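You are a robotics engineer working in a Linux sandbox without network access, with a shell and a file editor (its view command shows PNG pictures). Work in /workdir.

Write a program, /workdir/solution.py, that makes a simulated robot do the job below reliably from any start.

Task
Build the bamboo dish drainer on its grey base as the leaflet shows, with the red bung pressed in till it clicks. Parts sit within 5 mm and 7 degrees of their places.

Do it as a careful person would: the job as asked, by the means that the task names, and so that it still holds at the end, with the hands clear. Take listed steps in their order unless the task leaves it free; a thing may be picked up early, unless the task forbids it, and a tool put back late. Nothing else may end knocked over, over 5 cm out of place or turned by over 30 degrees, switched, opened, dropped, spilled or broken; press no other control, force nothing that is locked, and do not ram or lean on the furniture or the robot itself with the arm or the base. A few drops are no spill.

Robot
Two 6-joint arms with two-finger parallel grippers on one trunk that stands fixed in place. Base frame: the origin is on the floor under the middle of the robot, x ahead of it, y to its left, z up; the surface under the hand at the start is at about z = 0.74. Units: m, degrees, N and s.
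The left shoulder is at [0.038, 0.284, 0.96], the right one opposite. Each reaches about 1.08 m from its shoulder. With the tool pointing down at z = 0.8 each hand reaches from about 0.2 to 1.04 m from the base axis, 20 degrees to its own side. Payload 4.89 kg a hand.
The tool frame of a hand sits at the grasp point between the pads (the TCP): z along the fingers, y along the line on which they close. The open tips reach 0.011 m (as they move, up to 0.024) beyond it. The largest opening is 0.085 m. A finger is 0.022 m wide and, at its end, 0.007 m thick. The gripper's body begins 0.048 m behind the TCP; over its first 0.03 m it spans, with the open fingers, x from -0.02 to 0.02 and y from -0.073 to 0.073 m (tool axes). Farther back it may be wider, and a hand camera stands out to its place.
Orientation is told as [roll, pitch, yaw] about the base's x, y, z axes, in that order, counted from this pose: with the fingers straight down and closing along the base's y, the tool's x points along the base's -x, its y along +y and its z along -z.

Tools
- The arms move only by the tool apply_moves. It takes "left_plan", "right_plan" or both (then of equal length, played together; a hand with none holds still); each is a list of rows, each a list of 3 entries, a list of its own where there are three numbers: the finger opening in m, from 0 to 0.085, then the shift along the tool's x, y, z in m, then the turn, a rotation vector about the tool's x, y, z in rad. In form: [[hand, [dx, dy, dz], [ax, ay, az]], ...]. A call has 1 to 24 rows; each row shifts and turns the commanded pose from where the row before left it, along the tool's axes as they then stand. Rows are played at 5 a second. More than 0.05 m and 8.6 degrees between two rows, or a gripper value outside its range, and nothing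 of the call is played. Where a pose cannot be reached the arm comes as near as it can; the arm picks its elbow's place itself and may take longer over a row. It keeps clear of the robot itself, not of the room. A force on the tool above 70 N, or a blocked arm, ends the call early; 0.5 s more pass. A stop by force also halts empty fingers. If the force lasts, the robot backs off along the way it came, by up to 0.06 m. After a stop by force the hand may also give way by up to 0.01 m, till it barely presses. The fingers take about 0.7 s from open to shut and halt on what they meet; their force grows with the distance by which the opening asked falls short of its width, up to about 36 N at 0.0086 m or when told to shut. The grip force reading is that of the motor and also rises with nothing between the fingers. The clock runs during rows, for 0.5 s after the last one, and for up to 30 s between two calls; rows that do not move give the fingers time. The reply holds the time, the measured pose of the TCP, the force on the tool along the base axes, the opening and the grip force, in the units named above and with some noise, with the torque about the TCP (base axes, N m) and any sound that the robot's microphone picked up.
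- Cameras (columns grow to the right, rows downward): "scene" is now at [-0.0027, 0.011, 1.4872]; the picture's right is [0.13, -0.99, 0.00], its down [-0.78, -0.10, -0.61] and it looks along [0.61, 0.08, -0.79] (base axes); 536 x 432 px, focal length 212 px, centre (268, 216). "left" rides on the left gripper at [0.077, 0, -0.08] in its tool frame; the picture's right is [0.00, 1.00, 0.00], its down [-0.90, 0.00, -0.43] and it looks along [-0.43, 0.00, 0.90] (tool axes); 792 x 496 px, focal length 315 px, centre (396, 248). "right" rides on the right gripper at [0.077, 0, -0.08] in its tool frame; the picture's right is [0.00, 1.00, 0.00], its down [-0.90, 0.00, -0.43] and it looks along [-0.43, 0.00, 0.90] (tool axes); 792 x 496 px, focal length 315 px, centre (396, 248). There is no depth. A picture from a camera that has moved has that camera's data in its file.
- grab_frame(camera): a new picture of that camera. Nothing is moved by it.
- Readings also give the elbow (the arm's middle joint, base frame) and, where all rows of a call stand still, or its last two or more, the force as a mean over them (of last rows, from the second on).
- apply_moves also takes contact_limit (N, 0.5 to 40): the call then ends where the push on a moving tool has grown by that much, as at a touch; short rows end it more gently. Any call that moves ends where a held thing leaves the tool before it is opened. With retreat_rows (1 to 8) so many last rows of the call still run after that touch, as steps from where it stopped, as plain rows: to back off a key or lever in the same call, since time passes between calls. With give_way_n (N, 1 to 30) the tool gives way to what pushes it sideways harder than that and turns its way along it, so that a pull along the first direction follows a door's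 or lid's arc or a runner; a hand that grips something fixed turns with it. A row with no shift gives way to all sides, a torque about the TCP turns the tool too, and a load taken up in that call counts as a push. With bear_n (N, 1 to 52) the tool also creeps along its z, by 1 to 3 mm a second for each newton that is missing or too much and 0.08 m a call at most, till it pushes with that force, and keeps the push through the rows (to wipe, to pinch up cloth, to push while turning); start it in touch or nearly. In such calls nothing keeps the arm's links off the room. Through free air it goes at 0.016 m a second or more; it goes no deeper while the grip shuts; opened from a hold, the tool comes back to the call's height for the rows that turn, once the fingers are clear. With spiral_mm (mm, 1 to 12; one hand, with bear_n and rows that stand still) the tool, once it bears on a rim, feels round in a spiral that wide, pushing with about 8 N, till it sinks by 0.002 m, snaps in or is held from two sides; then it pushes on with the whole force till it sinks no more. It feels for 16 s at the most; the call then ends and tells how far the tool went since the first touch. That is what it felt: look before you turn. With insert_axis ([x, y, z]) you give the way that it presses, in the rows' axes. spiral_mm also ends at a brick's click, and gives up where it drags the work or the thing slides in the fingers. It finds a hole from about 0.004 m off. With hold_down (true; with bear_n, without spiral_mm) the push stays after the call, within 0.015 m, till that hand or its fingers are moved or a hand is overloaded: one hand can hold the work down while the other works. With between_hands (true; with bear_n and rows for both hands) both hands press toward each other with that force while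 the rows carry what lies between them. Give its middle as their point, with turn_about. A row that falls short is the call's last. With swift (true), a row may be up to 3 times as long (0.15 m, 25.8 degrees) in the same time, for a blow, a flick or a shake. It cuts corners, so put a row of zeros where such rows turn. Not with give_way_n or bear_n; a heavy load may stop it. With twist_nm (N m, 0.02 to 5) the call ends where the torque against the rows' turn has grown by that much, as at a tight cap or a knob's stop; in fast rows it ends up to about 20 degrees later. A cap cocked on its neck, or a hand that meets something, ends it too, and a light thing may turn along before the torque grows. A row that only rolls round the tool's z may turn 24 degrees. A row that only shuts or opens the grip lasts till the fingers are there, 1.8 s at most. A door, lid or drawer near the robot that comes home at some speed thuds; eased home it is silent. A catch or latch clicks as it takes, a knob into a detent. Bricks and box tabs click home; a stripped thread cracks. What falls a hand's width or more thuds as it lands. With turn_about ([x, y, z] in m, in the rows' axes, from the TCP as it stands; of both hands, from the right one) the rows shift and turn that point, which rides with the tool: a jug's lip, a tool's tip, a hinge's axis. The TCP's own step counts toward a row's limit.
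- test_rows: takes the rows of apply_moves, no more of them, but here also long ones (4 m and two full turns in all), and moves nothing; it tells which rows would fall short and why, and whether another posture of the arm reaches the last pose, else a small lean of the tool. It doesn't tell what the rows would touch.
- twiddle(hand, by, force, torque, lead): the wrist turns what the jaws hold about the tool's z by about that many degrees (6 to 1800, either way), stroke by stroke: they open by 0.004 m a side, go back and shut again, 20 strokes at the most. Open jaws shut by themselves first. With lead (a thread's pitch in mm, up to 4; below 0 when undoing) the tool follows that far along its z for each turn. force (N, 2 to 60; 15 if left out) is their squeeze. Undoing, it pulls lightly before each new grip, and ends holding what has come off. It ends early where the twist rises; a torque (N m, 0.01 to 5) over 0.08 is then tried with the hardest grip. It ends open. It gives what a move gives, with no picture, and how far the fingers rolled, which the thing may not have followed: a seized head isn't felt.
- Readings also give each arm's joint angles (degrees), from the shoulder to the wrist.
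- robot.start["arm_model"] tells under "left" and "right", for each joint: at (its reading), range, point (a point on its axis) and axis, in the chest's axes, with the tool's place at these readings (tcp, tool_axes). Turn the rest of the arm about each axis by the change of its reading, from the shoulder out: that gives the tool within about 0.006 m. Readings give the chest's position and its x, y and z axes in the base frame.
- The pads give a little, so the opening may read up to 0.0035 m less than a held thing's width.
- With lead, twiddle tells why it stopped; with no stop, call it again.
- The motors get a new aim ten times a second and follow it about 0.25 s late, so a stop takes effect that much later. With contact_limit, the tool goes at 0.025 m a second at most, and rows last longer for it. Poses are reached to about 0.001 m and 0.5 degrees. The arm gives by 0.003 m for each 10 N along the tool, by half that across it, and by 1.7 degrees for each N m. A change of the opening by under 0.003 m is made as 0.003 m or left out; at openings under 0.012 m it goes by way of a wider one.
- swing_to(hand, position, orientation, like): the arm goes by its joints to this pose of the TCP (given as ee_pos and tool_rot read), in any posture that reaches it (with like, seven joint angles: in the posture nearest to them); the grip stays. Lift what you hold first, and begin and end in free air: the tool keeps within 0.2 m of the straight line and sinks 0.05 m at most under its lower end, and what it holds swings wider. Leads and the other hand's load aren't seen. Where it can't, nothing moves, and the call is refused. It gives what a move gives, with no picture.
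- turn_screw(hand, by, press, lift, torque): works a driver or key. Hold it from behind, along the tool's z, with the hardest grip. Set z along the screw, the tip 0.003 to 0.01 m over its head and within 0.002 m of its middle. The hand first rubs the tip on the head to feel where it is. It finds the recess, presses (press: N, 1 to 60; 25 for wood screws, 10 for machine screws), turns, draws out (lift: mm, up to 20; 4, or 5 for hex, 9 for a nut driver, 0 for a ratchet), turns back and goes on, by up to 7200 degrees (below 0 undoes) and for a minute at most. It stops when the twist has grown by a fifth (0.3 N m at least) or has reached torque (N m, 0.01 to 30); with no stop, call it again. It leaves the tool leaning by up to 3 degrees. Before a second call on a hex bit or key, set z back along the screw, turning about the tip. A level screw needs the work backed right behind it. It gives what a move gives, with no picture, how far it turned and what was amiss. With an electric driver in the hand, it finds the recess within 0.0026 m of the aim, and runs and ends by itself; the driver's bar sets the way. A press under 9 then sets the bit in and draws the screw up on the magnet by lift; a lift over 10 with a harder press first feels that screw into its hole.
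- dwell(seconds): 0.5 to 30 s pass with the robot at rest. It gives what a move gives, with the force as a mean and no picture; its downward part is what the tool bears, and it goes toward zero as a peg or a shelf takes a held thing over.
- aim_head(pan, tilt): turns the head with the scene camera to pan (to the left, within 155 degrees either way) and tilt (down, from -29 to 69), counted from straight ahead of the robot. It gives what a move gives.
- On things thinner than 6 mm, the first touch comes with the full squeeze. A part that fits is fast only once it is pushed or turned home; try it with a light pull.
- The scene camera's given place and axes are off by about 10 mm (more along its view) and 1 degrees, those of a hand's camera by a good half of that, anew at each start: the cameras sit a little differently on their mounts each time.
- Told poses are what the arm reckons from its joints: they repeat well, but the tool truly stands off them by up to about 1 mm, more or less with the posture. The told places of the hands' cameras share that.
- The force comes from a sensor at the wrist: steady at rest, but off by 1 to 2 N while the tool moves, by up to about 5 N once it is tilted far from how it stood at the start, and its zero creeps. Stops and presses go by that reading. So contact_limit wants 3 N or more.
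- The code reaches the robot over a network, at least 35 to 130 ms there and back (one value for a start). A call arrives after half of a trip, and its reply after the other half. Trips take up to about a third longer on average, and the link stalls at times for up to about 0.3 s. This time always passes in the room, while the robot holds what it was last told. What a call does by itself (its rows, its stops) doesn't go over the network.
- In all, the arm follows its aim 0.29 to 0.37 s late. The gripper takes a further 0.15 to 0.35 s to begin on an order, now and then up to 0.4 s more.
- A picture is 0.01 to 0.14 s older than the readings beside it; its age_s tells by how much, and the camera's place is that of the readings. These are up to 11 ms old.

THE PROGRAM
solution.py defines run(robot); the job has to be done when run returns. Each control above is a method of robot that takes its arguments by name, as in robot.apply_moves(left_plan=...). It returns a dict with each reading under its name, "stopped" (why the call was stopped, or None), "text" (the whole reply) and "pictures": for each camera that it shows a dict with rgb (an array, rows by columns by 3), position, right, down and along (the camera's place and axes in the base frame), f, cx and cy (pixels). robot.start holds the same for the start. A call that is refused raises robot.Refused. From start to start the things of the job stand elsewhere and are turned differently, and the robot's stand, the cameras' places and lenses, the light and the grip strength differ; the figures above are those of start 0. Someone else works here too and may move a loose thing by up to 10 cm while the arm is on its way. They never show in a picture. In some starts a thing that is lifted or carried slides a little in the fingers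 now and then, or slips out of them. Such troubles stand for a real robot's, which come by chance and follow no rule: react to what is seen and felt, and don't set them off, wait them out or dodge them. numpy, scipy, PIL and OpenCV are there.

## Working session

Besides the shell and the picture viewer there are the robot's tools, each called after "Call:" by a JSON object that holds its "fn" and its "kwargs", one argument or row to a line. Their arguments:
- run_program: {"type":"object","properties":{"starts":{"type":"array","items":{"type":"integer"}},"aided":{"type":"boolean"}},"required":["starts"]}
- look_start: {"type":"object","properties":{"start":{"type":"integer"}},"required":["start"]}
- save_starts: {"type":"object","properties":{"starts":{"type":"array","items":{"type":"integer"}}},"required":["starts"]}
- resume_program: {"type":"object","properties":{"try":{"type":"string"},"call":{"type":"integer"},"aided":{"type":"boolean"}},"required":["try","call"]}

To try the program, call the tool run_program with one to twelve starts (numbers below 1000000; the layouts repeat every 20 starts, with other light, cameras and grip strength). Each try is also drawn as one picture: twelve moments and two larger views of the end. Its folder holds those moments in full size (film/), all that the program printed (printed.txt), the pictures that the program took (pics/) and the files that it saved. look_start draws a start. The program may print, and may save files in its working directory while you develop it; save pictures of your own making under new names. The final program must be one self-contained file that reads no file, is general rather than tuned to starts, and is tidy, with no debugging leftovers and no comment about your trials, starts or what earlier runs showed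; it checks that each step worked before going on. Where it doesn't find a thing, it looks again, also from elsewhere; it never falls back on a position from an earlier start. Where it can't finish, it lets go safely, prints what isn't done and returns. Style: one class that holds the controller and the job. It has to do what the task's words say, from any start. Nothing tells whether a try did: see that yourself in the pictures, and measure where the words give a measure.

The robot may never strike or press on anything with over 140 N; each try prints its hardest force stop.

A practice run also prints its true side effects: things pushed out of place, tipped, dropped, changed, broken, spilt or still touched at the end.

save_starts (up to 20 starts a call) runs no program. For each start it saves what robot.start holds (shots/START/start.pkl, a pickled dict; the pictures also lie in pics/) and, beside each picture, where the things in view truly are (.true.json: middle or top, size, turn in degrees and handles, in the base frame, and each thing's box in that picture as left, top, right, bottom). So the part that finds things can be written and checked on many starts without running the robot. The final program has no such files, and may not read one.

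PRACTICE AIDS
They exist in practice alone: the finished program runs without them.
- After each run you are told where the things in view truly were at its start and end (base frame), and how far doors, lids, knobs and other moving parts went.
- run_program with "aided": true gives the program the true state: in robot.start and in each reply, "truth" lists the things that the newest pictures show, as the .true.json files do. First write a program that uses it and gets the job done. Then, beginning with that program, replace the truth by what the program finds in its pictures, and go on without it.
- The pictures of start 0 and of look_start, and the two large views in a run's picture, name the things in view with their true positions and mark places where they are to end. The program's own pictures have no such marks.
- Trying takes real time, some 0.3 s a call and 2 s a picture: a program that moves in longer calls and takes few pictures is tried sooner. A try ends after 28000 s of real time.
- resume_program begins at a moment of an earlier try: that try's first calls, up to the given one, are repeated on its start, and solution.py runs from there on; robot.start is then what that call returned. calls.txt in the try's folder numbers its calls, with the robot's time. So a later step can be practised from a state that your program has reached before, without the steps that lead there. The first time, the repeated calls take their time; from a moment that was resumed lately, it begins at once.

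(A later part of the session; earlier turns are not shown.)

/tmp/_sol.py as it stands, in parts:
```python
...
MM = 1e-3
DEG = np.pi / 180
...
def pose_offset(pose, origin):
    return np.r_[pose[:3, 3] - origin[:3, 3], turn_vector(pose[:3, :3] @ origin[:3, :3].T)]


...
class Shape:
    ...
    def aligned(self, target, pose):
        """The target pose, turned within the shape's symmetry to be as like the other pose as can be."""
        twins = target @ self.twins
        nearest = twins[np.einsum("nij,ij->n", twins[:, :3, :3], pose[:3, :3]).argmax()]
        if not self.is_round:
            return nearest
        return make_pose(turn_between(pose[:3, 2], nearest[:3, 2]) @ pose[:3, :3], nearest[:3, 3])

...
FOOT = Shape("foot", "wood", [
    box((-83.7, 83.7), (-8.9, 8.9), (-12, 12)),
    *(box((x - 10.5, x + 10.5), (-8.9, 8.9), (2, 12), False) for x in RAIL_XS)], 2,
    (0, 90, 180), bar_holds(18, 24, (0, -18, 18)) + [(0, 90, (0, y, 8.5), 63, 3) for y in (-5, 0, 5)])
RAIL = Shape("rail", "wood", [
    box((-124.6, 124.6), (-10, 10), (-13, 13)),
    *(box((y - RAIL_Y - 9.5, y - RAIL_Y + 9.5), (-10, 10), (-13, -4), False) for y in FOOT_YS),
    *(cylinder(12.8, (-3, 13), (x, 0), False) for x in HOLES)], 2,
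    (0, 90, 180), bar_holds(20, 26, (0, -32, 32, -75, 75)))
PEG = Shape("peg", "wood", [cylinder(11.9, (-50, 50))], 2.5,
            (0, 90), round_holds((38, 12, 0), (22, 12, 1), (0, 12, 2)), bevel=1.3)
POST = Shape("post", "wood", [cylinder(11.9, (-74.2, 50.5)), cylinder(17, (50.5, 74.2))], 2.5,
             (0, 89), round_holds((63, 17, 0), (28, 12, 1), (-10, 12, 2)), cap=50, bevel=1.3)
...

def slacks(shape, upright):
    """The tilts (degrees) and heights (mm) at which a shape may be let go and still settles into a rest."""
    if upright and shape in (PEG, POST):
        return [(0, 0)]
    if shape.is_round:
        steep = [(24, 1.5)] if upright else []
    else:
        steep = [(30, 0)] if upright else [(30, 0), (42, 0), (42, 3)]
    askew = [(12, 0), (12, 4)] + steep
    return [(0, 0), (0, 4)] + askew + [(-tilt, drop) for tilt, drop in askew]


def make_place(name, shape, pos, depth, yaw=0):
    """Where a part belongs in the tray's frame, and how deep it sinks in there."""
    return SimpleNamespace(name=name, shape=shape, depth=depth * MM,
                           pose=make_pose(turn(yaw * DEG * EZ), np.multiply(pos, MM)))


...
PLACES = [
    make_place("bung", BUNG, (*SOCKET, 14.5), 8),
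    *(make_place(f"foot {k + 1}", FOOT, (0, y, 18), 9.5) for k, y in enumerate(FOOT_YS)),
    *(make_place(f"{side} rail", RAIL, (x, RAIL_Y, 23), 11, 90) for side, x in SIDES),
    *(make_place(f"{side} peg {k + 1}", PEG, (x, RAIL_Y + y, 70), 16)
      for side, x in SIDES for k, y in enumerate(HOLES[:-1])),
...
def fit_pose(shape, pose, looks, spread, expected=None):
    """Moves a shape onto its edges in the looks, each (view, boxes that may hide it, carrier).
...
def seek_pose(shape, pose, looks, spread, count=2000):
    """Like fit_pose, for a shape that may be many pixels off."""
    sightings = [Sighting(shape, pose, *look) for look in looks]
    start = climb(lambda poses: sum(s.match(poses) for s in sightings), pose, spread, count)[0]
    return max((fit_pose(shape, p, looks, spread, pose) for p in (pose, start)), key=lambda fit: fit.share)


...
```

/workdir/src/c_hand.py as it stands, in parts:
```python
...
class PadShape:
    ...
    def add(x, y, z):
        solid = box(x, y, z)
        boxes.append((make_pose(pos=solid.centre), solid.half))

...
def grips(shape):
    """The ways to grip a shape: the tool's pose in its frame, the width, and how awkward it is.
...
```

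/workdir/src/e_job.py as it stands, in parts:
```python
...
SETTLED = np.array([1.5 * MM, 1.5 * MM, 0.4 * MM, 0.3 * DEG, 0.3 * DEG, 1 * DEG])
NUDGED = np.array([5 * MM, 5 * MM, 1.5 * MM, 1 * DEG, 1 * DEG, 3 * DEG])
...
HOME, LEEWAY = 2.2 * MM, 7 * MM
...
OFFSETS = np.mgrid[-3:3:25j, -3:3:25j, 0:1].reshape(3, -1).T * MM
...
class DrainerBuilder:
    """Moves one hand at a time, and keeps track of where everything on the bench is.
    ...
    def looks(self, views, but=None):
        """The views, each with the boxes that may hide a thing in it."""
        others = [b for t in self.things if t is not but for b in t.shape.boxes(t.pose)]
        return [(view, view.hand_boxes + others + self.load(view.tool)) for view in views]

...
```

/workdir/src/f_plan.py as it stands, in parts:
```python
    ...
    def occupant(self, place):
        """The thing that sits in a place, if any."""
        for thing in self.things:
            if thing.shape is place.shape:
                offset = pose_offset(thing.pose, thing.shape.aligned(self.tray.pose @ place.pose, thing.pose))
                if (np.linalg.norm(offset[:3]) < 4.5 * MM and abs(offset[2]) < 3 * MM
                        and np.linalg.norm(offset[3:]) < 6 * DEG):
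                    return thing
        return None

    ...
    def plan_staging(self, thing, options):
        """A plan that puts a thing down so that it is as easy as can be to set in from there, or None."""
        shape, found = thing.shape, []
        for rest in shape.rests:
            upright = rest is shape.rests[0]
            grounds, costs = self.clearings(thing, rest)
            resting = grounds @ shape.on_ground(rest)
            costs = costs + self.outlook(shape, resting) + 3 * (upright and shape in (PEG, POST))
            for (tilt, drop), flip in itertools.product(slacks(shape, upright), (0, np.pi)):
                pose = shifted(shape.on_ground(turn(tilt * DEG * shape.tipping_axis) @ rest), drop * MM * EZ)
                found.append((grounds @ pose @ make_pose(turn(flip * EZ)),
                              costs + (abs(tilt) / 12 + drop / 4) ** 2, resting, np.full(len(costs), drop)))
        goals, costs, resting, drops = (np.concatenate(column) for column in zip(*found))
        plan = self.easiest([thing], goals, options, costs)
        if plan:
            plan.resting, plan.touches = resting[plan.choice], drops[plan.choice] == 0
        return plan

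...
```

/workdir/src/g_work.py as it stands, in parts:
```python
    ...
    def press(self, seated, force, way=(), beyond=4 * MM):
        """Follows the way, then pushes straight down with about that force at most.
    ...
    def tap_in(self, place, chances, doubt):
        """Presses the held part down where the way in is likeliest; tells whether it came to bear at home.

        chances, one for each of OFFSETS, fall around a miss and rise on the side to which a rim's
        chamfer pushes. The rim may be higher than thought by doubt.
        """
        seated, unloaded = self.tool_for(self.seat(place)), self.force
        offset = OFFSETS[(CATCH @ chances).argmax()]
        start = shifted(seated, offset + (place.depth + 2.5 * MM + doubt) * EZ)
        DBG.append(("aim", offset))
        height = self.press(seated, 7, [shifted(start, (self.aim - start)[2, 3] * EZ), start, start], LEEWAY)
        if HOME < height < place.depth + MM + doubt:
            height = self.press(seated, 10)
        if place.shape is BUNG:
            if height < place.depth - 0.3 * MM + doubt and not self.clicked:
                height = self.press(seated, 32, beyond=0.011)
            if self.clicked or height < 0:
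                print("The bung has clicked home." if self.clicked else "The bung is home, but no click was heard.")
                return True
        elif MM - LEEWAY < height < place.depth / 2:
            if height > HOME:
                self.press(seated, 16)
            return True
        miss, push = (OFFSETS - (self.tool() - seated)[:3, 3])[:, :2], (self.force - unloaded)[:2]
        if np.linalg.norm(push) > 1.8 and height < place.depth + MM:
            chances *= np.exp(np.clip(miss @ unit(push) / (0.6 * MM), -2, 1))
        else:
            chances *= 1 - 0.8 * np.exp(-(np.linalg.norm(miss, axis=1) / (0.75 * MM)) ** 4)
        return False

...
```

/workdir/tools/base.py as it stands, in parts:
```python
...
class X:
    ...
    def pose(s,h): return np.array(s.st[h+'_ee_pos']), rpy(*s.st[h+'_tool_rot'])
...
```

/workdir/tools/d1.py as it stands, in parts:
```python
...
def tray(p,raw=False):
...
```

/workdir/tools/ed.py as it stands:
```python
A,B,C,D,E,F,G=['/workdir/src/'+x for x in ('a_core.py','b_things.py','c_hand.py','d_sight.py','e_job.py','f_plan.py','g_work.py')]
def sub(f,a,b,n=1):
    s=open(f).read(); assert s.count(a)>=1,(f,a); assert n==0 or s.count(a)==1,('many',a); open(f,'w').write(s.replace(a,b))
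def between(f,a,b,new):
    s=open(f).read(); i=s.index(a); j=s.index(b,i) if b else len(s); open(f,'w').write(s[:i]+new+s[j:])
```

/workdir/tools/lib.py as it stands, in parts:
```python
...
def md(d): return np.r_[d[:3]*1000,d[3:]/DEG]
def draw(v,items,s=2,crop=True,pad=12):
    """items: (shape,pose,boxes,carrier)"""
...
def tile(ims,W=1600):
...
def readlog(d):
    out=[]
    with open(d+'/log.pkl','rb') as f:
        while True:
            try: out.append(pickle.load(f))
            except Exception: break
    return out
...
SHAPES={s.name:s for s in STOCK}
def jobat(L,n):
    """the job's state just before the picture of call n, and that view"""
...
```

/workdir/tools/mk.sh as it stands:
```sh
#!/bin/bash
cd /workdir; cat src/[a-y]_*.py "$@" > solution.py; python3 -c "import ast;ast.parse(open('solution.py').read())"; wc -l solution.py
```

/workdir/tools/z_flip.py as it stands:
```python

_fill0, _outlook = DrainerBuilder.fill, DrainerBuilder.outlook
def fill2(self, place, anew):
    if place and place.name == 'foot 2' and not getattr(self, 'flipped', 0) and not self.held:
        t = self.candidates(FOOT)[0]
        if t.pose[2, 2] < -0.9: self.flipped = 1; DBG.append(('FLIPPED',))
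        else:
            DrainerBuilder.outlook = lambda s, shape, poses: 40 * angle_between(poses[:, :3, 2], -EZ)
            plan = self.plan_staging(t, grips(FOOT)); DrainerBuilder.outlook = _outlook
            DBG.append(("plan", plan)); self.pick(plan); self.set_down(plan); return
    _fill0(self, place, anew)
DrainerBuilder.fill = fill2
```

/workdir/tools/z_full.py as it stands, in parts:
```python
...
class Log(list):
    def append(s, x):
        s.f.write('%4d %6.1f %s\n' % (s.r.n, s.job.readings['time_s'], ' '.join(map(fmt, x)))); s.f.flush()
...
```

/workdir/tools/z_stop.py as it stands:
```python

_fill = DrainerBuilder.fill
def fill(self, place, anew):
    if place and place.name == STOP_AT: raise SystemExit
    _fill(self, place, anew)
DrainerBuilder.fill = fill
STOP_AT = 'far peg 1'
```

```bash
cd /workdir; grep -v "review \(base\|mat\|rack\|peg\|post\|cup\|bung\)" runs/028_start404/dbg.txt > /tmp/x; awk '$1>=75' /tmp/x | sed -e 's/stopped in row \([0-9]*\).*changed by.*/STOP\1/' -e 's/  */ /g' -e 's/\[ /[/g' | cut -c1-160 | tail -120
```

```text
 75 168.9 review foot 0.91 0.78 288 [-0. 1.44 -0.65 0.3 -0.07 0.04]
 82 182.5 grip foot 0.88 0.22 251 [-2.31 -0.03 1.38 -0.1 -0.12 0.3 ]
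 83 186.5 press 3 [-0.01 -0.27 -0.85 -0.25 -0.04 0.16] [0.1, -0.8, 1.9] STOP13
 86 189.6 review foot 0.97 0.94 170 [0.13 -0.5 0.14 -0.02 0.21 0.22]
 86 189.6 plan STAGE foot left c26.4 w24 open [38, 29] at [404.89 3.13 749.32] | lean 0 roll -54 | lean 48 roll -72
 89 224.8 review foot 0.96 0.94 240 [1.38 0.2 -0.38 0.03 0.06 0.06]
 95 232.7 grip foot 0.93 0.82 205 [-0.45 -0.25 -0.44 0.02 -0.05 0.14]
 96 236.9 press 3 [0.58 0.13 -1.21 0.18 -0. -0.02] [0.7, 0.0, 0.2] None
 99 240.4 review foot 0.43 0.18 312 [-0.76 0.57 -0.52 0.33 0.05 -0.61]
 109 256.5 foot 0.99 924 [401.81 3.79 748.64][1. 0. 0.]
 109 256.5 plan STAGE foot right c27.4 w24 open [38, 29] at [401.81 3.79 748.64] | lean 0 roll -127 | lean 48 roll 48
 113 293.8 review foot 1.00 0.98 240 [-0.45 -0.26 -0.09 -0.03 0.05 -0.01]
 120 308.6 grip foot 0.97 0.90 189 [0.95 -0.08 2.62 0.03 -0.04 0.24]
 121 312.8 press 3 [0.03 -0.04 -0.82 0.2 0.27 -0.03] [0.5, -1.0, -1.1] None
 124 315.9 review foot 0.57 0.22 303 [-2.3 0.19 -0.54 -1. 0.72 -0.91]
 134 330.7 foot 0.98 963 [408.03 3.58 748.41][-1. -0.01 -0. ]
 134 330.7 plan STAGE foot right c27.5 w24 open [38, 29] at [408.03 3.58 748.41] | lean 0 roll 56 | lean 48 roll 50
 137 363.0 review foot 0.99 0.94 258 [-0.48 0.32 -0.11 0.12 -0.04 -0.02]
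 143 371.1 grip foot 0.90 0.67 186 [-0.04 -0.14 -0.26 0.03 -0.07 -0.03]
 144 375.3 press 3 [0.1 -0.02 -0.83 -0.08 0.07 0.17] [0.8, -0.6, -0.8] None
 147 378.8 review foot 0.52 0.22 315 [-0.36 0.23 -0.5 -1.1 0.12 -3.09]
 157 393.4 foot 0.97 961 [409.85 3.33 748.86][-1. 0.03 0.01]
 157 393.4 plan STAGE foot right c27.4 w24 open [38, 29] at [409.85 3.33 748.86] | lean 0 roll 51 | lean 48 roll 47
 160 420.1 review foot 0.98 0.95 240 [-0.73 0.39 0.08 0.08 -0.07 -0.02]
 166 428.1 grip foot 0.95 0.88 208 [0.18 -0.16 0.07 0.04 -0.19 -0.13]
 167 432.3 press 3 [0.73 0.77 -0.67 0.03 -0.24 0.03] [0.9, -0.7, -0.8] None
 170 435.4 review foot 0.45 0.37 311 [0.11 1.25 -1.12 -0.24 0.06 -0.68]
 180 449.8 foot 0.96 983 [410.04 4.45 748.21][-1. 0. -0.]
 180 449.8 plan STAGE foot right c28.0 w24 open [38, 29] at [410.04 4.45 748.21] | lean 0 roll 55 | lean 48 roll 69
 183 475.9 review foot 0.95 0.63 258 [-0.68 0.48 -0.05 0.19 -0.05 -0.03]
 189 485.1 grip foot 0.85 0.53 186 [0.22 -0.09 -0.13 0.04 0.12 0.07]
 190 489.2 press 3 [0.23 0.48 -0.72 -0.1 0.24 -0.14] [0.5, -0.6, -0.8] None
 193 493.0 review foot 0.56 0.22 337 [4.44 1.77 -1.86 -0.87 0.58 -3.61]
 203 507.5 review foot 0.95 0.90 790 [-0.36 0. 0.25 -0.01 -0.26 -0.03]
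 203 507.5 foot 0.97 961 [423.33 4.91 748.98][-0.98 -0.21 -0. ]
 203 507.5 plan STAGE foot right c26.6 w24 open [38, 29] at [423.33 4.91 748.98] | lean 0 roll 66 | lean 48 roll 48
 206 532.5 review foot 1.00 0.99 240 [-0.54 0.33 -0.13 0.1 -0.01 -0. ]
 212 541.5 grip foot 0.97 0.67 192 [0.12 -0.18 -0.22 0.03 -0.03 -0.05]
 213 545.7 press 3 [0.51 -0.21 -0.97 0.19 0.07 0.26] [0.8, -0.3, -1.4] None
 216 548.8 review foot 0.56 0.25 312 [-0.16 0.36 -1.25 -0.93 0.62 -0.69]
 226 564.2 foot 0.96 956 [409.68 3.38 748.71][-1. -0.01 -0.01]
 226 564.2 plan STAGE foot left c27.7 w24 open [38, 29] at [409.68 3.38 748.71] | lean 1 roll -54 | lean 48 roll -68
 230 592.6 review foot 0.97 0.72 240 [-0.33 0.95 -0.15 -0.01 -0.03 0.04]
 236 601.6 grip foot 0.91 0.65 207 [-0.67 0.19 -0.25 0.01 -0.07 0.12]
 237 605.8 press 3 [0.46 -0.35 -0.38 0.13 0.24 -0.4 ] [1.7, 0.3, -1.7] None
 240 609.4 review foot 0.60 0.19 326 [5.71 -0.84 -0.89 1.02 0.44 0.8 ]
 250 625.8 review foot 0.95 0.89 680 [0.11 0.13 -0.31 0.04 0.09 -0.02]
 250 625.8 foot 0.97 963 [423.39 1.12 748.58][-0.96 0.26 -0. ]
 250 625.8 plan STAGE foot right c26.7 w24 open [38, 29] at [423.39 1.12 748.58] | lean 0 roll 39 | lean 48 roll 48
 253 647.2 review foot 0.99 0.93 240 [-0.71 0.48 0.08 0.06 -0.06 -0. ]
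 259 656.5 grip foot 0.97 0.67 185 [0.24 -0.2 -0.28 0.03 0.14 0.12]
 260 658.5 TROUBLE the foot has left the fingers
 271 674.7 foot 0.97 959 [439.89 4.71 748.85][-1. 0.01 -0.01]
 271 674.7 plan STAGE foot right c26.7 w24 open [38, 29] at [439.89 4.71 748.85] | lean 1 roll 54 | lean 48 roll 48
 274 694.9 review foot 1.00 1.00 240 [-0.43 0.28 -0.11 0.05 -0.01 0.03]
 280 702.7 grip foot 0.96 0.67 185 [0.1 -0.2 -0.49 -0. 0.04 0.16]
 281 706.9 press 3 [0.41 -0.27 -0.28 0.19 0. -0.24] [0.7, -0.1, -1.4] None
 284 709.9 review foot 0.60 0.32 312 [-0.42 0.09 0.11 0.11 0.06 -0.46]
 284 709.9 FLIPPED
 284 709.9 plan STAGE foot right c72.2 w18 open [32, 26] at [404.35 3.71 752.4 ] | lean 0 roll 53 | lean 48 roll -133
 287 718.4 review foot 0.46 0.01 180 [8.26 -6.99 -0.4 -0.4 0.02 -0.14]
 287 718.4 TROUBLE the foot is no longer where it was
 297 732.1 foot 0.96 1066 [411.19 3.37 749.18][-1. 0.01 -0.01]
 297 732.1 plan STAGE foot right c18.6 w63 open [77, 77] at [411.19 3.37 749.18] | lean 15 roll -42 | lean 63 roll -12
 300 744.5 review foot 0.99 0.96 345 [0.08 0.15 -0.34 0.1 0.08 0.01]
 306 754.5 grip foot 1.00 1.00 188 [-0.28 0.03 -0.04 -0.07 0.92 0.03]
 307 758.6 press 3 [-0.07 0.09 -1.35 -0.23 0.23 0.07] [1.0, 0.9, 0.7] STOP13
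 310 762.1 review foot 0.96 0.80 183 [2.66 -0.02 -2.63 -0.1 -0.18 -0.01]
 310 762.1 plan foot 2 right c3.0 w18 open [32, 32] at [407.43 3.6 749.65] | lean 0 roll -125 | lean 0 roll -22
 314 769.6 review foot 0.96 0.85 254 [0.3 0.11 2.39 0.27 0.17 -0.15]
 320 779.2 grip foot 0.95 0.81 209 [-0.29 0.1 0.14 0.09 -0.07 0.29]
 320 779.2 aim [0. 0. 0.]
 321 783.6 press 7 [-0.02 -0.37 -0.31 0.18 0.06 -0.17] [-0.2, 0.0, 0.6] STOP15
 324 786.9 review foot 0.98 0.92 254 [-0.06 -0.32 -0.32 0.06 0.02 -0.01]
 324 786.9 plan far rail left c1.1 w20 open [34, 34] at [551.64 369.54 761.29] | lean 0 roll -10 | lean 0 roll -68
 328 796.8 review rail 1.00 0.98 381 [-0.63 0.24 -0.41 -0.01 0.26 0.02]
 334 806.9 grip rail 0.99 0.96 278 [-0.93 -0. 0.23 -0. -0.56 0.04]
 334 806.9 review foot 0.88 0.52 63 [0.45 0.32 0.12 -0.05 -0.07 0. ]
 334 806.9 aim [0. 0. 0.]
 335 811.5 press 7 [-0.51 -0.32 0.1 -0.15 -0.1 -0.08] [0.2, -1.1, 0.3] STOP15
 338 814.6 review rail 1.00 0.99 382 [-0.61 0.74 0. 0.05 0.02 -0.06]
 338 814.6 plan near rail left c0.1 w20 open [34, 34] at [551.75 421.76 761.29] | lean 0 roll -16 | lean 0 roll -65
 341 819.6 review rail 1.00 1.00 384 [-0.77 0.01 -0.33 -0. 0.23 -0.04]
 346 825.7 err [12.98 378.73 -11.36 0.13 0.31 89.75]
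 346 825.7 TROUBLE the rail has left the fingers
 356 837.4 rail 0.99 1368 [550.88 419.55 760.91][0. -0.02 1. ]
 356 837.4 plan near rail left c1.6 w20 open [34, 34] at [550.88 419.55 761.29] | lean 0 roll -16 | lean 0 roll -65
 359 846.6 review rail 1.00 1.00 380 [-0.71 -0.08 -0.29 -0. 0.22 -0. ]
 365 856.7 grip rail 0.98 0.95 280 [-1.07 0.02 0.53 0.01 -0.25 -0.02]
 365 856.7 aim [0. 0. 0.]
 366 860.8 press 7 [0.71 -0.33 5.02 -0.54 0.02 0.27] [0.7, -0.4, 0.6] STOP13
 367 863.4 press 10 [0.81 -0.43 4.82 -0.64 -0.08 0.37] [0.7, -0.6, 0.4] STOP10
 368 866.6 press 16 [0.81 -0.53 4.72 -0.34 -0.38 0.37] [0.4, -0.1, 0.6] STOP12
 371 869.6 review rail 0.48 0.22 380 [-0.42 -0.49 1.33 -0.4 0.02 0.45]
 371 869.6 TROUBLE the near rail doesn't sit in its place
 382 886.8 review foot 0.80 0.66 553 [-0.1 -0.53 0.13 0.08 0.17 0.29]
 382 886.8 review foot 0.77 0.56 557 [-0.63 0.41 0.02 -0.01 -0.04 0.24]
 382 886.8 review rail 1.00 0.96 1243 [0.35 -0.6 -0.64 -0.1 -0.16 0.04]
 382 886.8 seated near rail 0.90 0.61 1243
```

View /workdir/runs/028_start404/film.png

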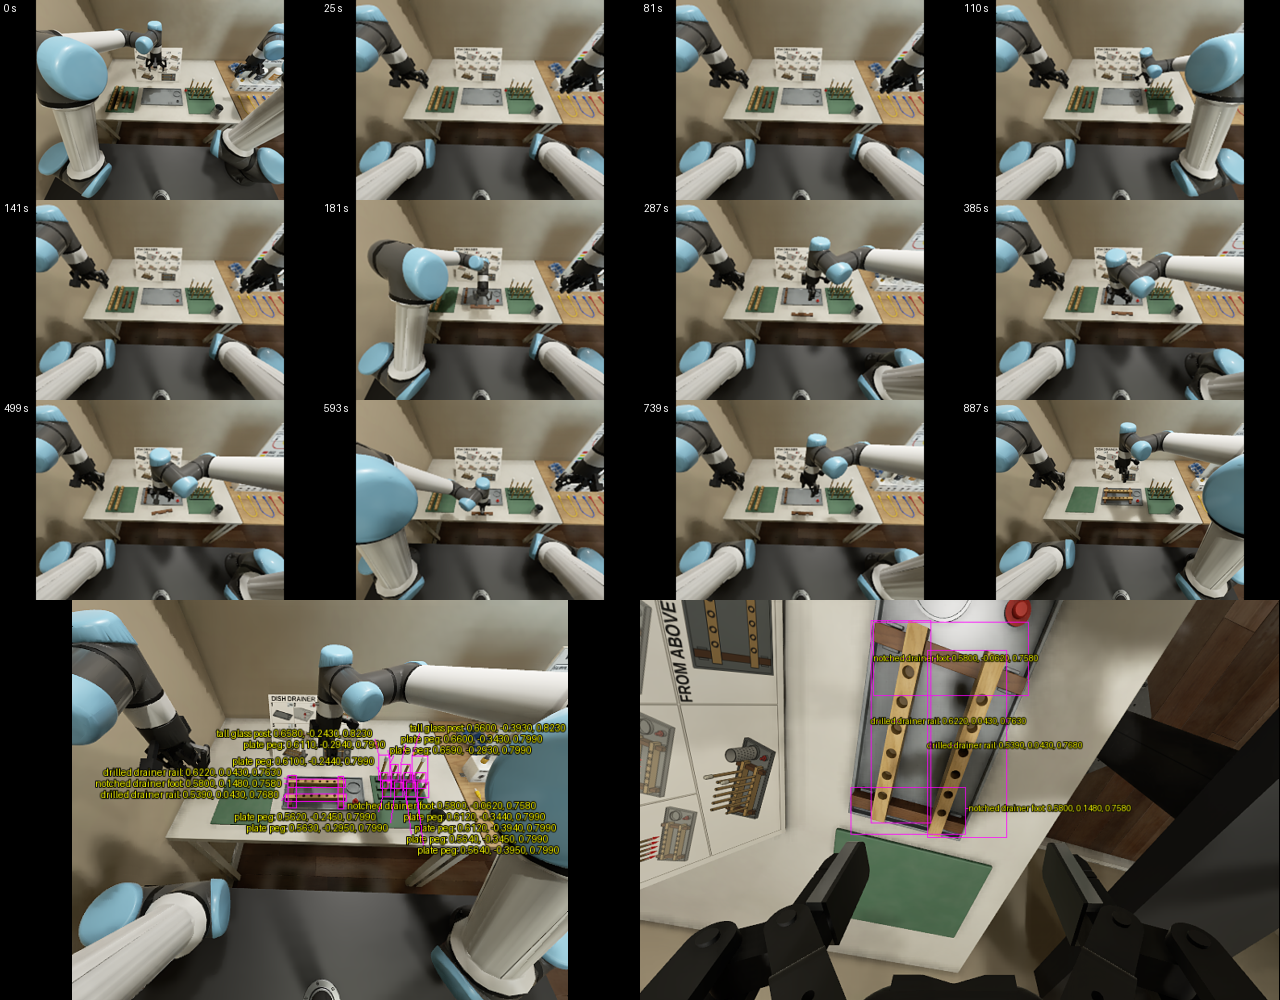

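```bash
cd /workdir && cat > tools/t_heights.py <<'E'
import glob,re,collections,sys,numpy as np
H=collections.defaultdict(list)
for d in sorted(sum((glob.glob('runs/%s_*'%r) for r in sys.argv[1:]),[])):
    try: lines=open(d+'/dbg.txt').read().split('\n')
    except: continue
    name=None; last=None
    for l in lines:
        w=l.split()
        if len(w)<3: continue
        if w[2]=='press' and name:
            v=[float(x) for x in re.search(r'\[(.*?)\]',l).group(1).split()]; last=(v[2],int(w[3]),w[0])
        elif last and w[2] in('review','grip','TROUBLE','plan'):
            H[name,w[2]=='review'].append((last[0],d[5:8]+d[14:]+':'+last[2])); last=None
        if w[2]=='grip': name=w[3] if setting else None
        if w[2]=='plan': setting=w[3]!='STAGE'
for k in sorted(H):
    v=sorted(H[k]); print(k,len(v),'low',v[:3],'high',v[-4:], 'pct',np.percentile([x[0] for x in v],[5,50,95]).round(1))
E
python3 tools/t_heights.py 012 013 014 019 020 024 025 028; cat > /tmp/t.py <<'E'
exec(open('/workdir/tools/lib.py').read())
L=readlog('runs/028_start404')
ns=[n for n in range(372,len(L)) if L[n][0]=='grab_frame']; print(ns)
J=[jobat(L,n) for n in ns[-3:]]; job=J[-1][0]; views=[v for _,v in J]
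place=PLACES[4]; nominal=job.tray.pose@place.pose
for name,spread in (('settled',SETTLED),('nudged',NUDGED)):
    fit=fit_pose(RAIL,nominal,job.looks(views),spread); print(name,fit.share,fit.support,fit.strain,md(pose_offset(fit.pose,nominal)))
    fit=fit_pose(RAIL,fit.pose,job.looks(views),spread,nominal); print(name,fit.share,fit.support,fit.strain,md(pose_offset(fit.pose,nominal)))
fit=seek_pose(RAIL,nominal,job.looks(views),NUDGED*(1,1,2,2,2,1),6000); print(fit.share,fit.support,fit.strain,md(pose_offset(fit.pose,nominal)))
cv2.imwrite('v/b.png',tile([draw(v,[(RAIL,fit.pose,v.hand_boxes,np.eye(4))],3,pad=30) for v in views]))
E
python3 /tmp/t.py
```

```text
('bung', False) 6 low [(8.53, '020309:38'), (8.73, '025403:47'), (8.82, '025416:38')] high [(8.82, '025416:38'), (8.86, '019218:38'), (9.22, '01310:36'), (9.47, '01313:36')] pct [8.6 8.8 9.4]
('bung', True) 57 low [(-2.15, '01332:55'), (-1.91, '025401:69'), (-1.85, '01310:41')] high [(0.38, '025403:52'), (0.5, '01213:38'), (0.5, '020319:54'), (0.61, '019214:39')] pct [-1.6 -0.3  0.4]
('cup', True) 50 low [(-0.29, '01211:230'), (-0.12, '014103:282'), (-0.05, '01346:230')] high [(1.13, '019209:229'), (1.16, '01329:235'), (1.25, '01216:244'), (1.49, '014104:334')] pct [-0.   0.4  1.1]
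('foot', True) 111 low [(-1.2, '01337:86'), (-0.86, '0128:62'), (-0.84, '019215:52')] high [(0.31, '01210:62'), (0.31, '014105:91'), (0.34, '020319:78'), (0.42, '01346:51')] pct [-0.7 -0.4  0.2]
('peg', False) 33 low [(-2.82, '01218:182'), (-2.73, '01218:179'), (-2.6, '01218:172')] high [(15.68, '01310:141'), (15.79, '01332:173'), (15.84, '01313:202'), (15.89, '01310:206')] pct [-2.7 10.6 15.8]
('peg', True) 519 low [(-2.08, '01210:264'), (-1.2, '01210:216'), (-1.0, '020318:344')] high [(1.21, '025406:130'), (1.38, '01218:118'), (1.58, '01213:270'), (1.87, '01218:107')] pct [-0.6 -0.1  0.4]
('post', False) 8 low [(9.97, '014105:332'), (12.74, '014105:336'), (13.01, '014105:340')] high [(14.82, '014105:348'), (15.0, '020315:243'), (15.6, '014105:352'), (15.6, '014105:356')] pct [10.9 14.8 15.6]
('post', True) 100 low [(-0.77, '025417:237'), (-0.68, '01337:237'), (-0.68, '019219:220')] high [(0.32, '019216:209'), (0.35, '014101:274'), (0.42, '01310:253'), (0.57, '014103:250')] pct [-0.6 -0.2  0.2]
('rail', False) 28 low [(8.85, '01210:89'), (9.04, '01210:188'), (9.08, '024318:67')] high [(15.92, '01210:137'), (16.52, '019213:74'), (16.58, '01210:100'), (16.93, '01210:144')] pct [ 9.1  9.4 16.6]
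('rail', True) 109 low [(-1.05, '019217:109'), (-1.01, '020310:100'), (-0.98, '025400:135')] high [(0.11, '01332:102'), (0.19, '020319:89'), (2.05, '0128:93'), (4.72, '028404:368')] pct [-0.9 -0.5 -0.1]
[376, 379, 382]
settled 0.8994368463395012 0.6131363051548009 63.482124418549795 [ 0.24 -0.16  2.77 -1.14 -0.3   0.54]
settled 0.8979919678714859 0.6127273904529349 63.92794366726481 [ 0.24 -0.17  2.78 -1.14 -0.3   0.54]
nudged 0.9867601246105919 0.8993594219694575 28.711145466970027 [ 0.79 -0.4   4.22 -1.96 -4.11  0.46]
nudged 0.9883296863603209 0.9168640157626126 30.459844697565984 [ 0.82 -0.4   4.26 -1.97 -4.3   0.46]
0.9899785254115963 0.915745445903883 10.537858261239132 [ 1.04 -0.42  4.37 -2.04 -5.4   0.46]
```

```bash
cd /workdir && python3 - <<'E'
exec(open('tools/ed.py').read())
sub(G,"""            if height > HOME:
                self.press(seated, 16)
            return True
""","""            if height > HOME:
                height = self.press(seated, 16)
            if place.shape.is_round or height < HOME + doubt / 2:
                return True
""")
sub(G,'''        chances, one for each of OFFSETS, fall around a miss and rise on the side to which a rim's
        chamfer pushes. The rim may be higher than thought by doubt.
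''','''        chances, one for each of OFFSETS, fall around a miss and rise on the side to which a rim's
        chamfer pushes. The rim may be higher than thought by doubt. A round part that is half way in
        drops home, whereas such a bar has one end out.
''')
sub(F,"""                if (np.linalg.norm(offset[:3]) < 4.5 * MM and abs(offset[2]) < 3 * MM
                        and np.linalg.norm(offset[3:]) < 6 * DEG):
""","""                rise = abs(offset[2]) + abs(thing.pose[2, 0]) * thing.shape.high[0]
                if np.linalg.norm(offset[:3]) < 4.5 * MM and rise < 3.3 * MM and np.linalg.norm(offset[3:]) < 6 * DEG:
""")
between(B,"def slacks(","def make_place",'''def slacks(shape, standing):
    """The tilts (degrees) and heights (mm) at which a shape may be let go and still settles, standing or lying."""
    if standing and shape in (PEG, POST):
        return [(0, 0)]
    if shape.is_round:
        steep = [(24, 1.5)] if standing else []
    else:
        steep = [(30, 0)] if standing else [(30, 0), (42, 0), (42, 3)]
    askew = [(12, 0), (12, 4)] + steep
    return [(0, 0), (0, 4)] + askew + [(-tilt, drop) for tilt, drop in askew]


''')
sub(F,"            upright = rest is shape.rests[0]\n","            standing = abs(rest[2, 2]) > 0.9\n")
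sub(F,"3 * (upright and shape","3 * (standing and shape")
sub(F,"slacks(shape, upright)","slacks(shape, standing)")
E
cat > tools/t_rise.py <<'E'
# how near the seated things come to the occupant limits in logged snapshots
exec(open('/workdir/tools/lib.py').read())
W=collections.defaultdict(list)
for d in sorted(sum((glob.glob('runs/%s_*'%r) for r in sys.argv[1:]),[])):
    seen=set()
    for n,(name,kw,rep) in enumerate(readlog(d)):
        sn=rep.get('snap')
        if not sn or not sn['things']: continue
        tray=sn['things'][0][1]
        for a,p in sn['things']:
            s=SHAPES[a]
            if p.tobytes() in seen: continue
            seen.add(p.tobytes())
            for place in PLACES:
                if place.shape is s:
                    o=pose_offset(p,s.aligned(tray@place.pose,p))
                    if np.linalg.norm(o[:3])<.006 and np.linalg.norm(o[3:])<.15: W[a].append((round((abs(o[2])+abs(p[2,0])*s.high[0])*1e3,1),round(np.linalg.norm(o[:3])*1e3,1),d[5:8]+d[14:]+':%d'%n))
for a,v in W.items(): print(a,len(v),sorted(v)[-3:],sorted(v,key=lambda x:x[1])[-2:])
E
python3 tools/t_rise.py 019 025 020 | sed 's/np.float64//g'
```

```text
bung 175 [((0.5), (0.8), '025417:46'), ((0.5), (0.8), '025417:55'), ((0.5), (0.8), '025417:88')] [((0.1), (0.9), '020318:55'), ((0.1), (0.9), '020318:66')]
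foot 299 [((0.9), (0.9), '025401:105'), ((0.9), (0.9), '025401:272'), ((0.9), (0.9), '025401:96')] [((0.1), (1.4), '025400:286'), ((0.1), (1.4), '025403:92')]
rail 570 [((0.8), (1.4), '019218:95'), ((0.8), (1.5), '020310:222'), ((0.9), (0.8), '025417:112')] [((0.5), (2.9), '020318:342'), ((0.3), (2.9), '020318:348')]
peg 956 [((0.3), (1.5), '019219:170'), ((0.3), (1.5), '019219:234'), ((0.3), (2.0), '020308:196')] [((0.2), (3.2), '020318:351'), ((0.2), (3.2), '020318:382')]
post 180 [((0.2), (1.0), '020308:264'), ((0.2), (1.7), '025417:253'), ((0.2), (1.7), '025417:262')] [((0.1), (2.4), '025405:223'), ((0.1), (2.4), '025405:232')]
cup 60 [((0.6), (0.4), '019208:240'), ((0.7), (0.7), '020308:266'), ((0.7), (1.4), '025400:288')] [((0.3), (1.0), '019210:248'), ((0.7), (1.4), '025400:288')]
```

```bash
cd /workdir && sed -i 's/rise < 3.3 \* MM/rise < 3 * MM/' src/f_plan.py && sed -i "s/^STOP_AT = .*/STOP_AT = 'far rail'/" tools/z_stop.py && tools/mk.sh tools/z_dev.py tools/z_full.py tools/z_flip.py tools/z_stop.py
```

```text
1843 solution.py
```

Call:
{"fn": "run_program", "kwargs": {
  "starts": [409,404]
}}

```text
start 409: the program ran to its end; ended at 680 s after 286 calls; force stops 0; side effects: none; picture: runs/029_start409/film.png
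truly, at the start (base frame, m): notched drainer foot middle [0.48, 0.317, 0.76], turned -90.0 degrees; drilled drainer rail middle [0.5, 0.421, 0.761], turned 0.0 degrees; notched drainer foot middle [0.48, 0.265, 0.76], turned -90.0 degrees; drilled drainer rail middle [0.5, 0.369, 0.761], turned 0.0 degrees; plate peg middle [0.607, -0.306, 0.799], turned -85.0 degrees; plate peg middle [0.612, -0.356, 0.799], turned -85.0 degrees; plate peg middle [0.555, -0.261, 0.799], turned -85.0 degrees; plate peg middle [0.559, -0.31, 0.799], turned -85.0 degrees; plate peg middle [0.564, -0.36, 0.799], turned -85.0 degrees; tall glass post middle [0.603, -0.257, 0.823], turned -85.0 degrees; plate peg middle [0.568, -0.41, 0.799], turned -85.0 degrees; plate peg middle [0.507, -0.265, 0.799], turned -85.0 degrees; plate peg middle [0.512, -0.314, 0.799], turned -85.0 degrees; plate peg middle [0.516, -0.364, 0.799], turned -85.0 degrees; plate peg middle [0.52, -0.414, 0.799], turned -85.0 degrees; tall glass post middle [0.616, -0.406, 0.823], turned -85.0 degrees
truly, at the end (base frame, m): notched drainer foot middle [0.53, 0.148, 0.758], turned -90.0 degrees; drilled drainer rail middle [0.5, 0.421, 0.761], turned 0.0 degrees; notched drainer foot middle [0.384, 0.003, 0.749], turned 0.0 degrees; drilled drainer rail middle [0.5, 0.369, 0.761], turned 0.0 degrees; plate peg middle [0.607, -0.306, 0.799], turned -85.0 degrees; plate peg middle [0.612, -0.356, 0.799], turned -85.0 degrees; plate peg middle [0.555, -0.261, 0.799], turned -85.0 degrees; plate peg middle [0.559, -0.31, 0.799], turned -85.0 degrees; plate peg middle [0.564, -0.36, 0.799], turned -85.0 degrees; tall glass post middle [0.603, -0.257, 0.823], turned -85.0 degrees; plate peg middle [0.568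, -0.41, 0.799], turned -85.0 degrees; plate peg middle [0.507, -0.265, 0.799], turned -85.0 degrees; plate peg middle [0.512, -0.315, 0.799], turned -85.0 degrees; plate peg middle [0.516, -0.364, 0.799], turned -85.0 degrees; plate peg middle [0.52, -0.414, 0.799], turned -85.0 degrees; tall glass post middle [0.616, -0.406, 0.823], turned -85.0 degrees
The bung has clicked home.
Not in place: foot 2, far rail, near rail, far peg 1, far peg 2, far peg 3, far peg 4, far peg 5, near peg 1, near peg 2, near peg 3, near peg 4, near peg 5, far post, near post, cup.
calls 286 t 680.1

start 404: the program ran to its end; ended at 677 s after 294 calls; force stops 0; side effects: none; picture: runs/029_start404/film.png
truly, at the start (base frame, m): notched drainer foot middle [0.53, 0.317, 0.76], turned -90.0 degrees; drilled drainer rail middle [0.55, 0.421, 0.761], turned 0.0 degrees; notched drainer foot middle [0.53, 0.265, 0.76], turned -90.0 degrees; drilled drainer rail middle [0.55, 0.369, 0.761], turned 0.0 degrees; plate peg middle [0.659, -0.293, 0.799], turned -89.0 degrees; plate peg middle [0.66, -0.343, 0.799], turned -89.0 degrees; plate peg middle [0.61, -0.244, 0.799], turned -89.0 degrees; plate peg middle [0.611, -0.294, 0.799], turned -89.0 degrees; plate peg middle [0.612, -0.344, 0.799], turned -89.0 degrees; tall glass post middle [0.658, -0.243, 0.823], turned -89.0 degrees; plate peg middle [0.612, -0.394, 0.799], turned -89.0 degrees; plate peg middle [0.562, -0.245, 0.799], turned -89.0 degrees; plate peg middle [0.563, -0.295, 0.799], turned -89.0 degrees; plate peg middle [0.564, -0.345, 0.799], turned -89.0 degrees; plate peg middle [0.564, -0.395, 0.799], turned -89.0 degrees; tall glass post middle [0.66, -0.393, 0.823], turned -89.0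 degrees
truly, at the end (base frame, m): notched drainer foot middle [0.415, 0.003, 0.749], turned 15.0 degrees; drilled drainer rail middle [0.55, 0.421, 0.761], turned 0.0 degrees; notched drainer foot middle [0.58, 0.149, 0.758], turned -90.0 degrees; drilled drainer rail middle [0.55, 0.369, 0.761], turned 0.0 degrees; plate peg middle [0.659, -0.293, 0.799], turned -89.0 degrees; plate peg middle [0.66, -0.343, 0.799], turned -89.0 degrees; plate peg middle [0.61, -0.244, 0.799], turned -89.0 degrees; plate peg middle [0.611, -0.294, 0.799], turned -89.0 degrees; plate peg middle [0.612, -0.344, 0.799], turned -89.0 degrees; tall glass post middle [0.658, -0.243, 0.823], turned -89.0 degrees; plate peg middle [0.612, -0.394, 0.799], turned -89.0 degrees; plate peg middle [0.562, -0.245, 0.799], turned -89.0 degrees; plate peg middle [0.563, -0.295, 0.799], turned -89.0 degrees; plate peg middle [0.564, -0.345, 0.799], turned -89.0 degrees; plate peg middle [0.564, -0.395, 0.799], turned -89.0 degrees; tall glass post middle [0.66, -0.393, 0.823], turned -89.0 degrees
The bung has clicked home.
Trouble: the foot has left the fingers
Not in place: foot 2, far rail, near rail, far peg 1, far peg 2, far peg 3, far peg 4, far peg 5, near peg 1, near peg 2, near peg 3, near peg 4, near peg 5, far post, near post, cup.
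calls 294 t 676.6
```

```bash
cd /workdir; grep -h "plan\|FLIP\|review foot" runs/029_start404/dbg.txt | sed -e 's/  */ /g' | cut -c1-140 | head -30
```

```text
 41 81.3 plan bung right c4.0 w14 open [28, 28] at [ 647.44 -204.7 757. ] | lean 15 roll -82 | lean 15 roll 30
 59 121.8 plan foot 1 left c1.0 w18 open [32, 32] at [531.15 265.53 760.2 ] | lean 0 roll 2 | lean 0 roll 14
 63 131.0 review foot 1.00 1.00 250 [-0.58 0.01 -0.39 0. 0.17 0.05]
 73 145.8 review foot 0.98 0.97 250 [ 0.06 0.43 -0.36 0.02 0.13 0.08]
 73 145.8 plan STAGE foot left c73.3 w63 open [77, 77] at [531.23 317.52 760.2 ] | lean 30 roll 104 | lean 48 roll 17
 76 154.3 review foot 0.91 0.74 288 [-0.1 1.1 -0.79 0.31 -0.02 0.02]
 87 174.9 review foot 0.94 0.89 171 [-0.33 -0.32 0.03 -0.03 0.22 0.04]
 87 174.9 plan STAGE foot left c64.3 w24 open [38, 38] at [434.06 13.19 749.13] | lean 0 roll -57 | lean 0 roll -57
 90 196.5 review foot 0.97 0.83 240 [ 1.24 0.44 -0.34 0.01 0.06 0.03]
 100 210.0 review foot 0.97 0.93 240 [-0.6 0.18 -0.44 -0.02 0.06 0.17]
 100 210.0 plan STAGE foot left c65.1 w24 open [38, 38] at [433.79 13.69 748.66] | lean 0 roll -57 | lean 0 roll -57
 103 226.9 review foot 0.97 0.86 240 [ 0.03 0.13 -0.12 -0.05 0.05 0.01]
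 113 241.2 review foot 0.97 0.88 240 [-0.3 0.73 -0.44 0.03 0.05 0.17]
 113 241.2 plan STAGE foot left c64.9 w24 open [38, 38] at [434.09 14.24 748.66] | lean 0 roll -57 | lean 0 roll -57
 116 258.2 review foot 0.97 0.83 240 [ 0.08 -0.06 -0.21 -0.06 0.05 -0. ]
 126 272.1 review foot 0.94 0.88 240 [ 0.29 1. -0.4 0.01 0.05 0.17]
 126 272.1 plan STAGE foot left c65.0 w24 open [38, 38] at [434.68 14.51 748.7 ] | lean 0 roll 123 | lean 0 roll -56
 130 290.6 review foot 0.97 0.95 240 [ 0.27 0.01 -0.29 -0.15 0.04 0.01]
 141 311.0 review foot 0.98 0.94 240 [ 0.38 1.08 -0.37 0.03 -0.05 0.04]
 141 311.0 plan STAGE foot left c65.2 w24 open [38, 38] at [434.77 14.59 748.73] | lean 0 roll -56 | lean 0 roll -56
 144 328.3 review foot 0.97 0.89 240 [-0.08 -0.07 -0.16 -0.07 -0.04 0.01]
 154 342.2 review foot 1.00 0.98 240 [ 0.32 0.34 -0.41 -0.01 -0.05 0.24]
 154 342.2 plan STAGE foot left c66.0 w24 open [38, 38] at [434.71 13.86 748.69] | lean 0 roll -55 | lean 0 roll 108
 157 358.2 review foot 0.96 0.81 240 [-0.16 -0.01 -0.05 -0.02 -0.05 0.02]
 168 378.1 review foot 0.97 0.89 240 [ 0.38 -0.99 -0.49 -0.25 0.13 -0.19]
 168 378.1 plan STAGE foot left c64.9 w24 open [38, 38] at [415.01 12.54 748.61] | lean 0 roll -70 | lean 0 roll -40
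 172 399.3 review foot 0.97 0.79 240 [-0.45 -0.03 -0.18 0.1 0.03 0.05]
 182 414.1 review foot 0.97 0.94 240 [ 0.47 0.33 -0.37 -0.01 0.04 0.1 ]
 182 414.1 plan STAGE foot left c65.8 w24 open [38, 38] at [415.11 13.86 748.73] | lean 0 roll -39 | lean 0 roll -55
 185 429.3 review foot 0.97 0.94 240 [-0.09 -0.11 -0.13 -0.03 0.04 -0.02]
```

```bash
cd /workdir && python3 - <<'E'
s=open('tools/z_flip.py').read()
s=s.replace("            plan = self.plan_staging(t, grips(FOOT)); DrainerBuilder.outlook = _outlook\n",
"""            real = slacks; globals()['slacks'] = lambda shape, standing: [(s * a, d) for s in (-1, 1) for a, d in ((28, 6), (24, 10), (28, 14))] if standing else real(shape, standing)
            plan = self.plan_staging(t, grips(FOOT)); DrainerBuilder.outlook = _outlook; globals()['slacks'] = real
""").replace("40 * angle","150 * angle")
open('tools/z_flip.py','w').write(s)
E
tools/mk.sh tools/z_dev.py tools/z_full.py tools/z_flip.py tools/z_stop.py
```

```text
1844 solution.py
```

Call:
{"fn": "run_program", "kwargs": {
  "starts": [404]
}}

```text
start 404: the program ran to its end; ended at 1051 s after 402 calls; force stops 0; side effects: none; picture: runs/030_start404/film.png
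truly, at the start (base frame, m): notched drainer foot middle [0.53, 0.317, 0.76], turned -90.0 degrees; drilled drainer rail middle [0.55, 0.421, 0.761], turned 0.0 degrees; notched drainer foot middle [0.53, 0.265, 0.76], turned -90.0 degrees; drilled drainer rail middle [0.55, 0.369, 0.761], turned 0.0 degrees; plate peg middle [0.659, -0.293, 0.799], turned -89.0 degrees; plate peg middle [0.66, -0.343, 0.799], turned -89.0 degrees; plate peg middle [0.61, -0.244, 0.799], turned -89.0 degrees; plate peg middle [0.611, -0.294, 0.799], turned -89.0 degrees; plate peg middle [0.612, -0.344, 0.799], turned -89.0 degrees; tall glass post middle [0.658, -0.243, 0.823], turned -89.0 degrees; plate peg middle [0.612, -0.394, 0.799], turned -89.0 degrees; plate peg middle [0.562, -0.245, 0.799], turned -89.0 degrees; plate peg middle [0.563, -0.295, 0.799], turned -89.0 degrees; plate peg middle [0.564, -0.345, 0.799], turned -89.0 degrees; plate peg middle [0.564, -0.395, 0.799], turned -89.0 degrees; tall glass post middle [0.66, -0.393, 0.823], turned -89.0 degrees
truly, at the end (base frame, m): notched drainer foot middle [0.48, -0.501, 0.749], turned 101.0 degrees; drilled drainer rail middle [0.55, 0.421, 0.761], turned 0.0 degrees; notched drainer foot middle [0.58, 0.148, 0.758], turned -90.0 degrees; drilled drainer rail middle [0.55, 0.369, 0.761], turned 0.0 degrees; plate peg middle [0.659, -0.293, 0.799], turned -89.0 degrees; plate peg middle [0.66, -0.343, 0.799], turned -89.0 degrees; plate peg middle [0.61, -0.244, 0.799], turned -89.0 degrees; plate peg middle [0.611, -0.294, 0.799], turned -89.0 degrees; plate peg middle [0.612, -0.344, 0.799], turned -89.0 degrees; tall glass post middle [0.658, -0.243, 0.823], turned -89.0 degrees; plate peg middle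 [0.612, -0.394, 0.799], turned -89.0 degrees; plate peg middle [0.562, -0.245, 0.799], turned -89.0 degrees; plate peg middle [0.563, -0.295, 0.799], turned -89.0 degrees; plate peg middle [0.564, -0.345, 0.799], turned -89.0 degrees; plate peg middle [0.564, -0.395, 0.799], turned -89.0 degrees; tall glass post middle [0.66, -0.393, 0.823], turned -89.0 degrees
The bung has clicked home.
Traceback (most recent call last):
  File "solution.py", line 1821, in run
    try: job.build()
         ~~~~~~~~~^^
  File "solution.py", line 1775, in build
    self.assemble()
    ~~~~~~~~~~~~~^^
  File "solution.py", line 1750, in assemble
    worked = self.attempt(self.fill, place, tries[name] % 3 == 0)
  File "solution.py", line 1726, in attempt
    step(*arguments)
    ~~~~^^^^^^^^^^^^
  File "solution.py", line 1842, in fill
    _fill(self, place, anew)
    ~~~~~^^^^^^^^^^^^^^^^^^^
  File "solution.py", line 1835, in fill2
    DBG.append(("plan", plan)); self.pick(plan); self.set_down(plan); return
                                ~~~~~~~~~^^^^^^
  File "solution.py", line 1554, in pick
    thing, grip = plan.thing, plan.grip
                  ^^^^^^^^^^
AttributeError: 'NoneType' object has no attribute 'thing'
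calls 402 t 1051.0
```

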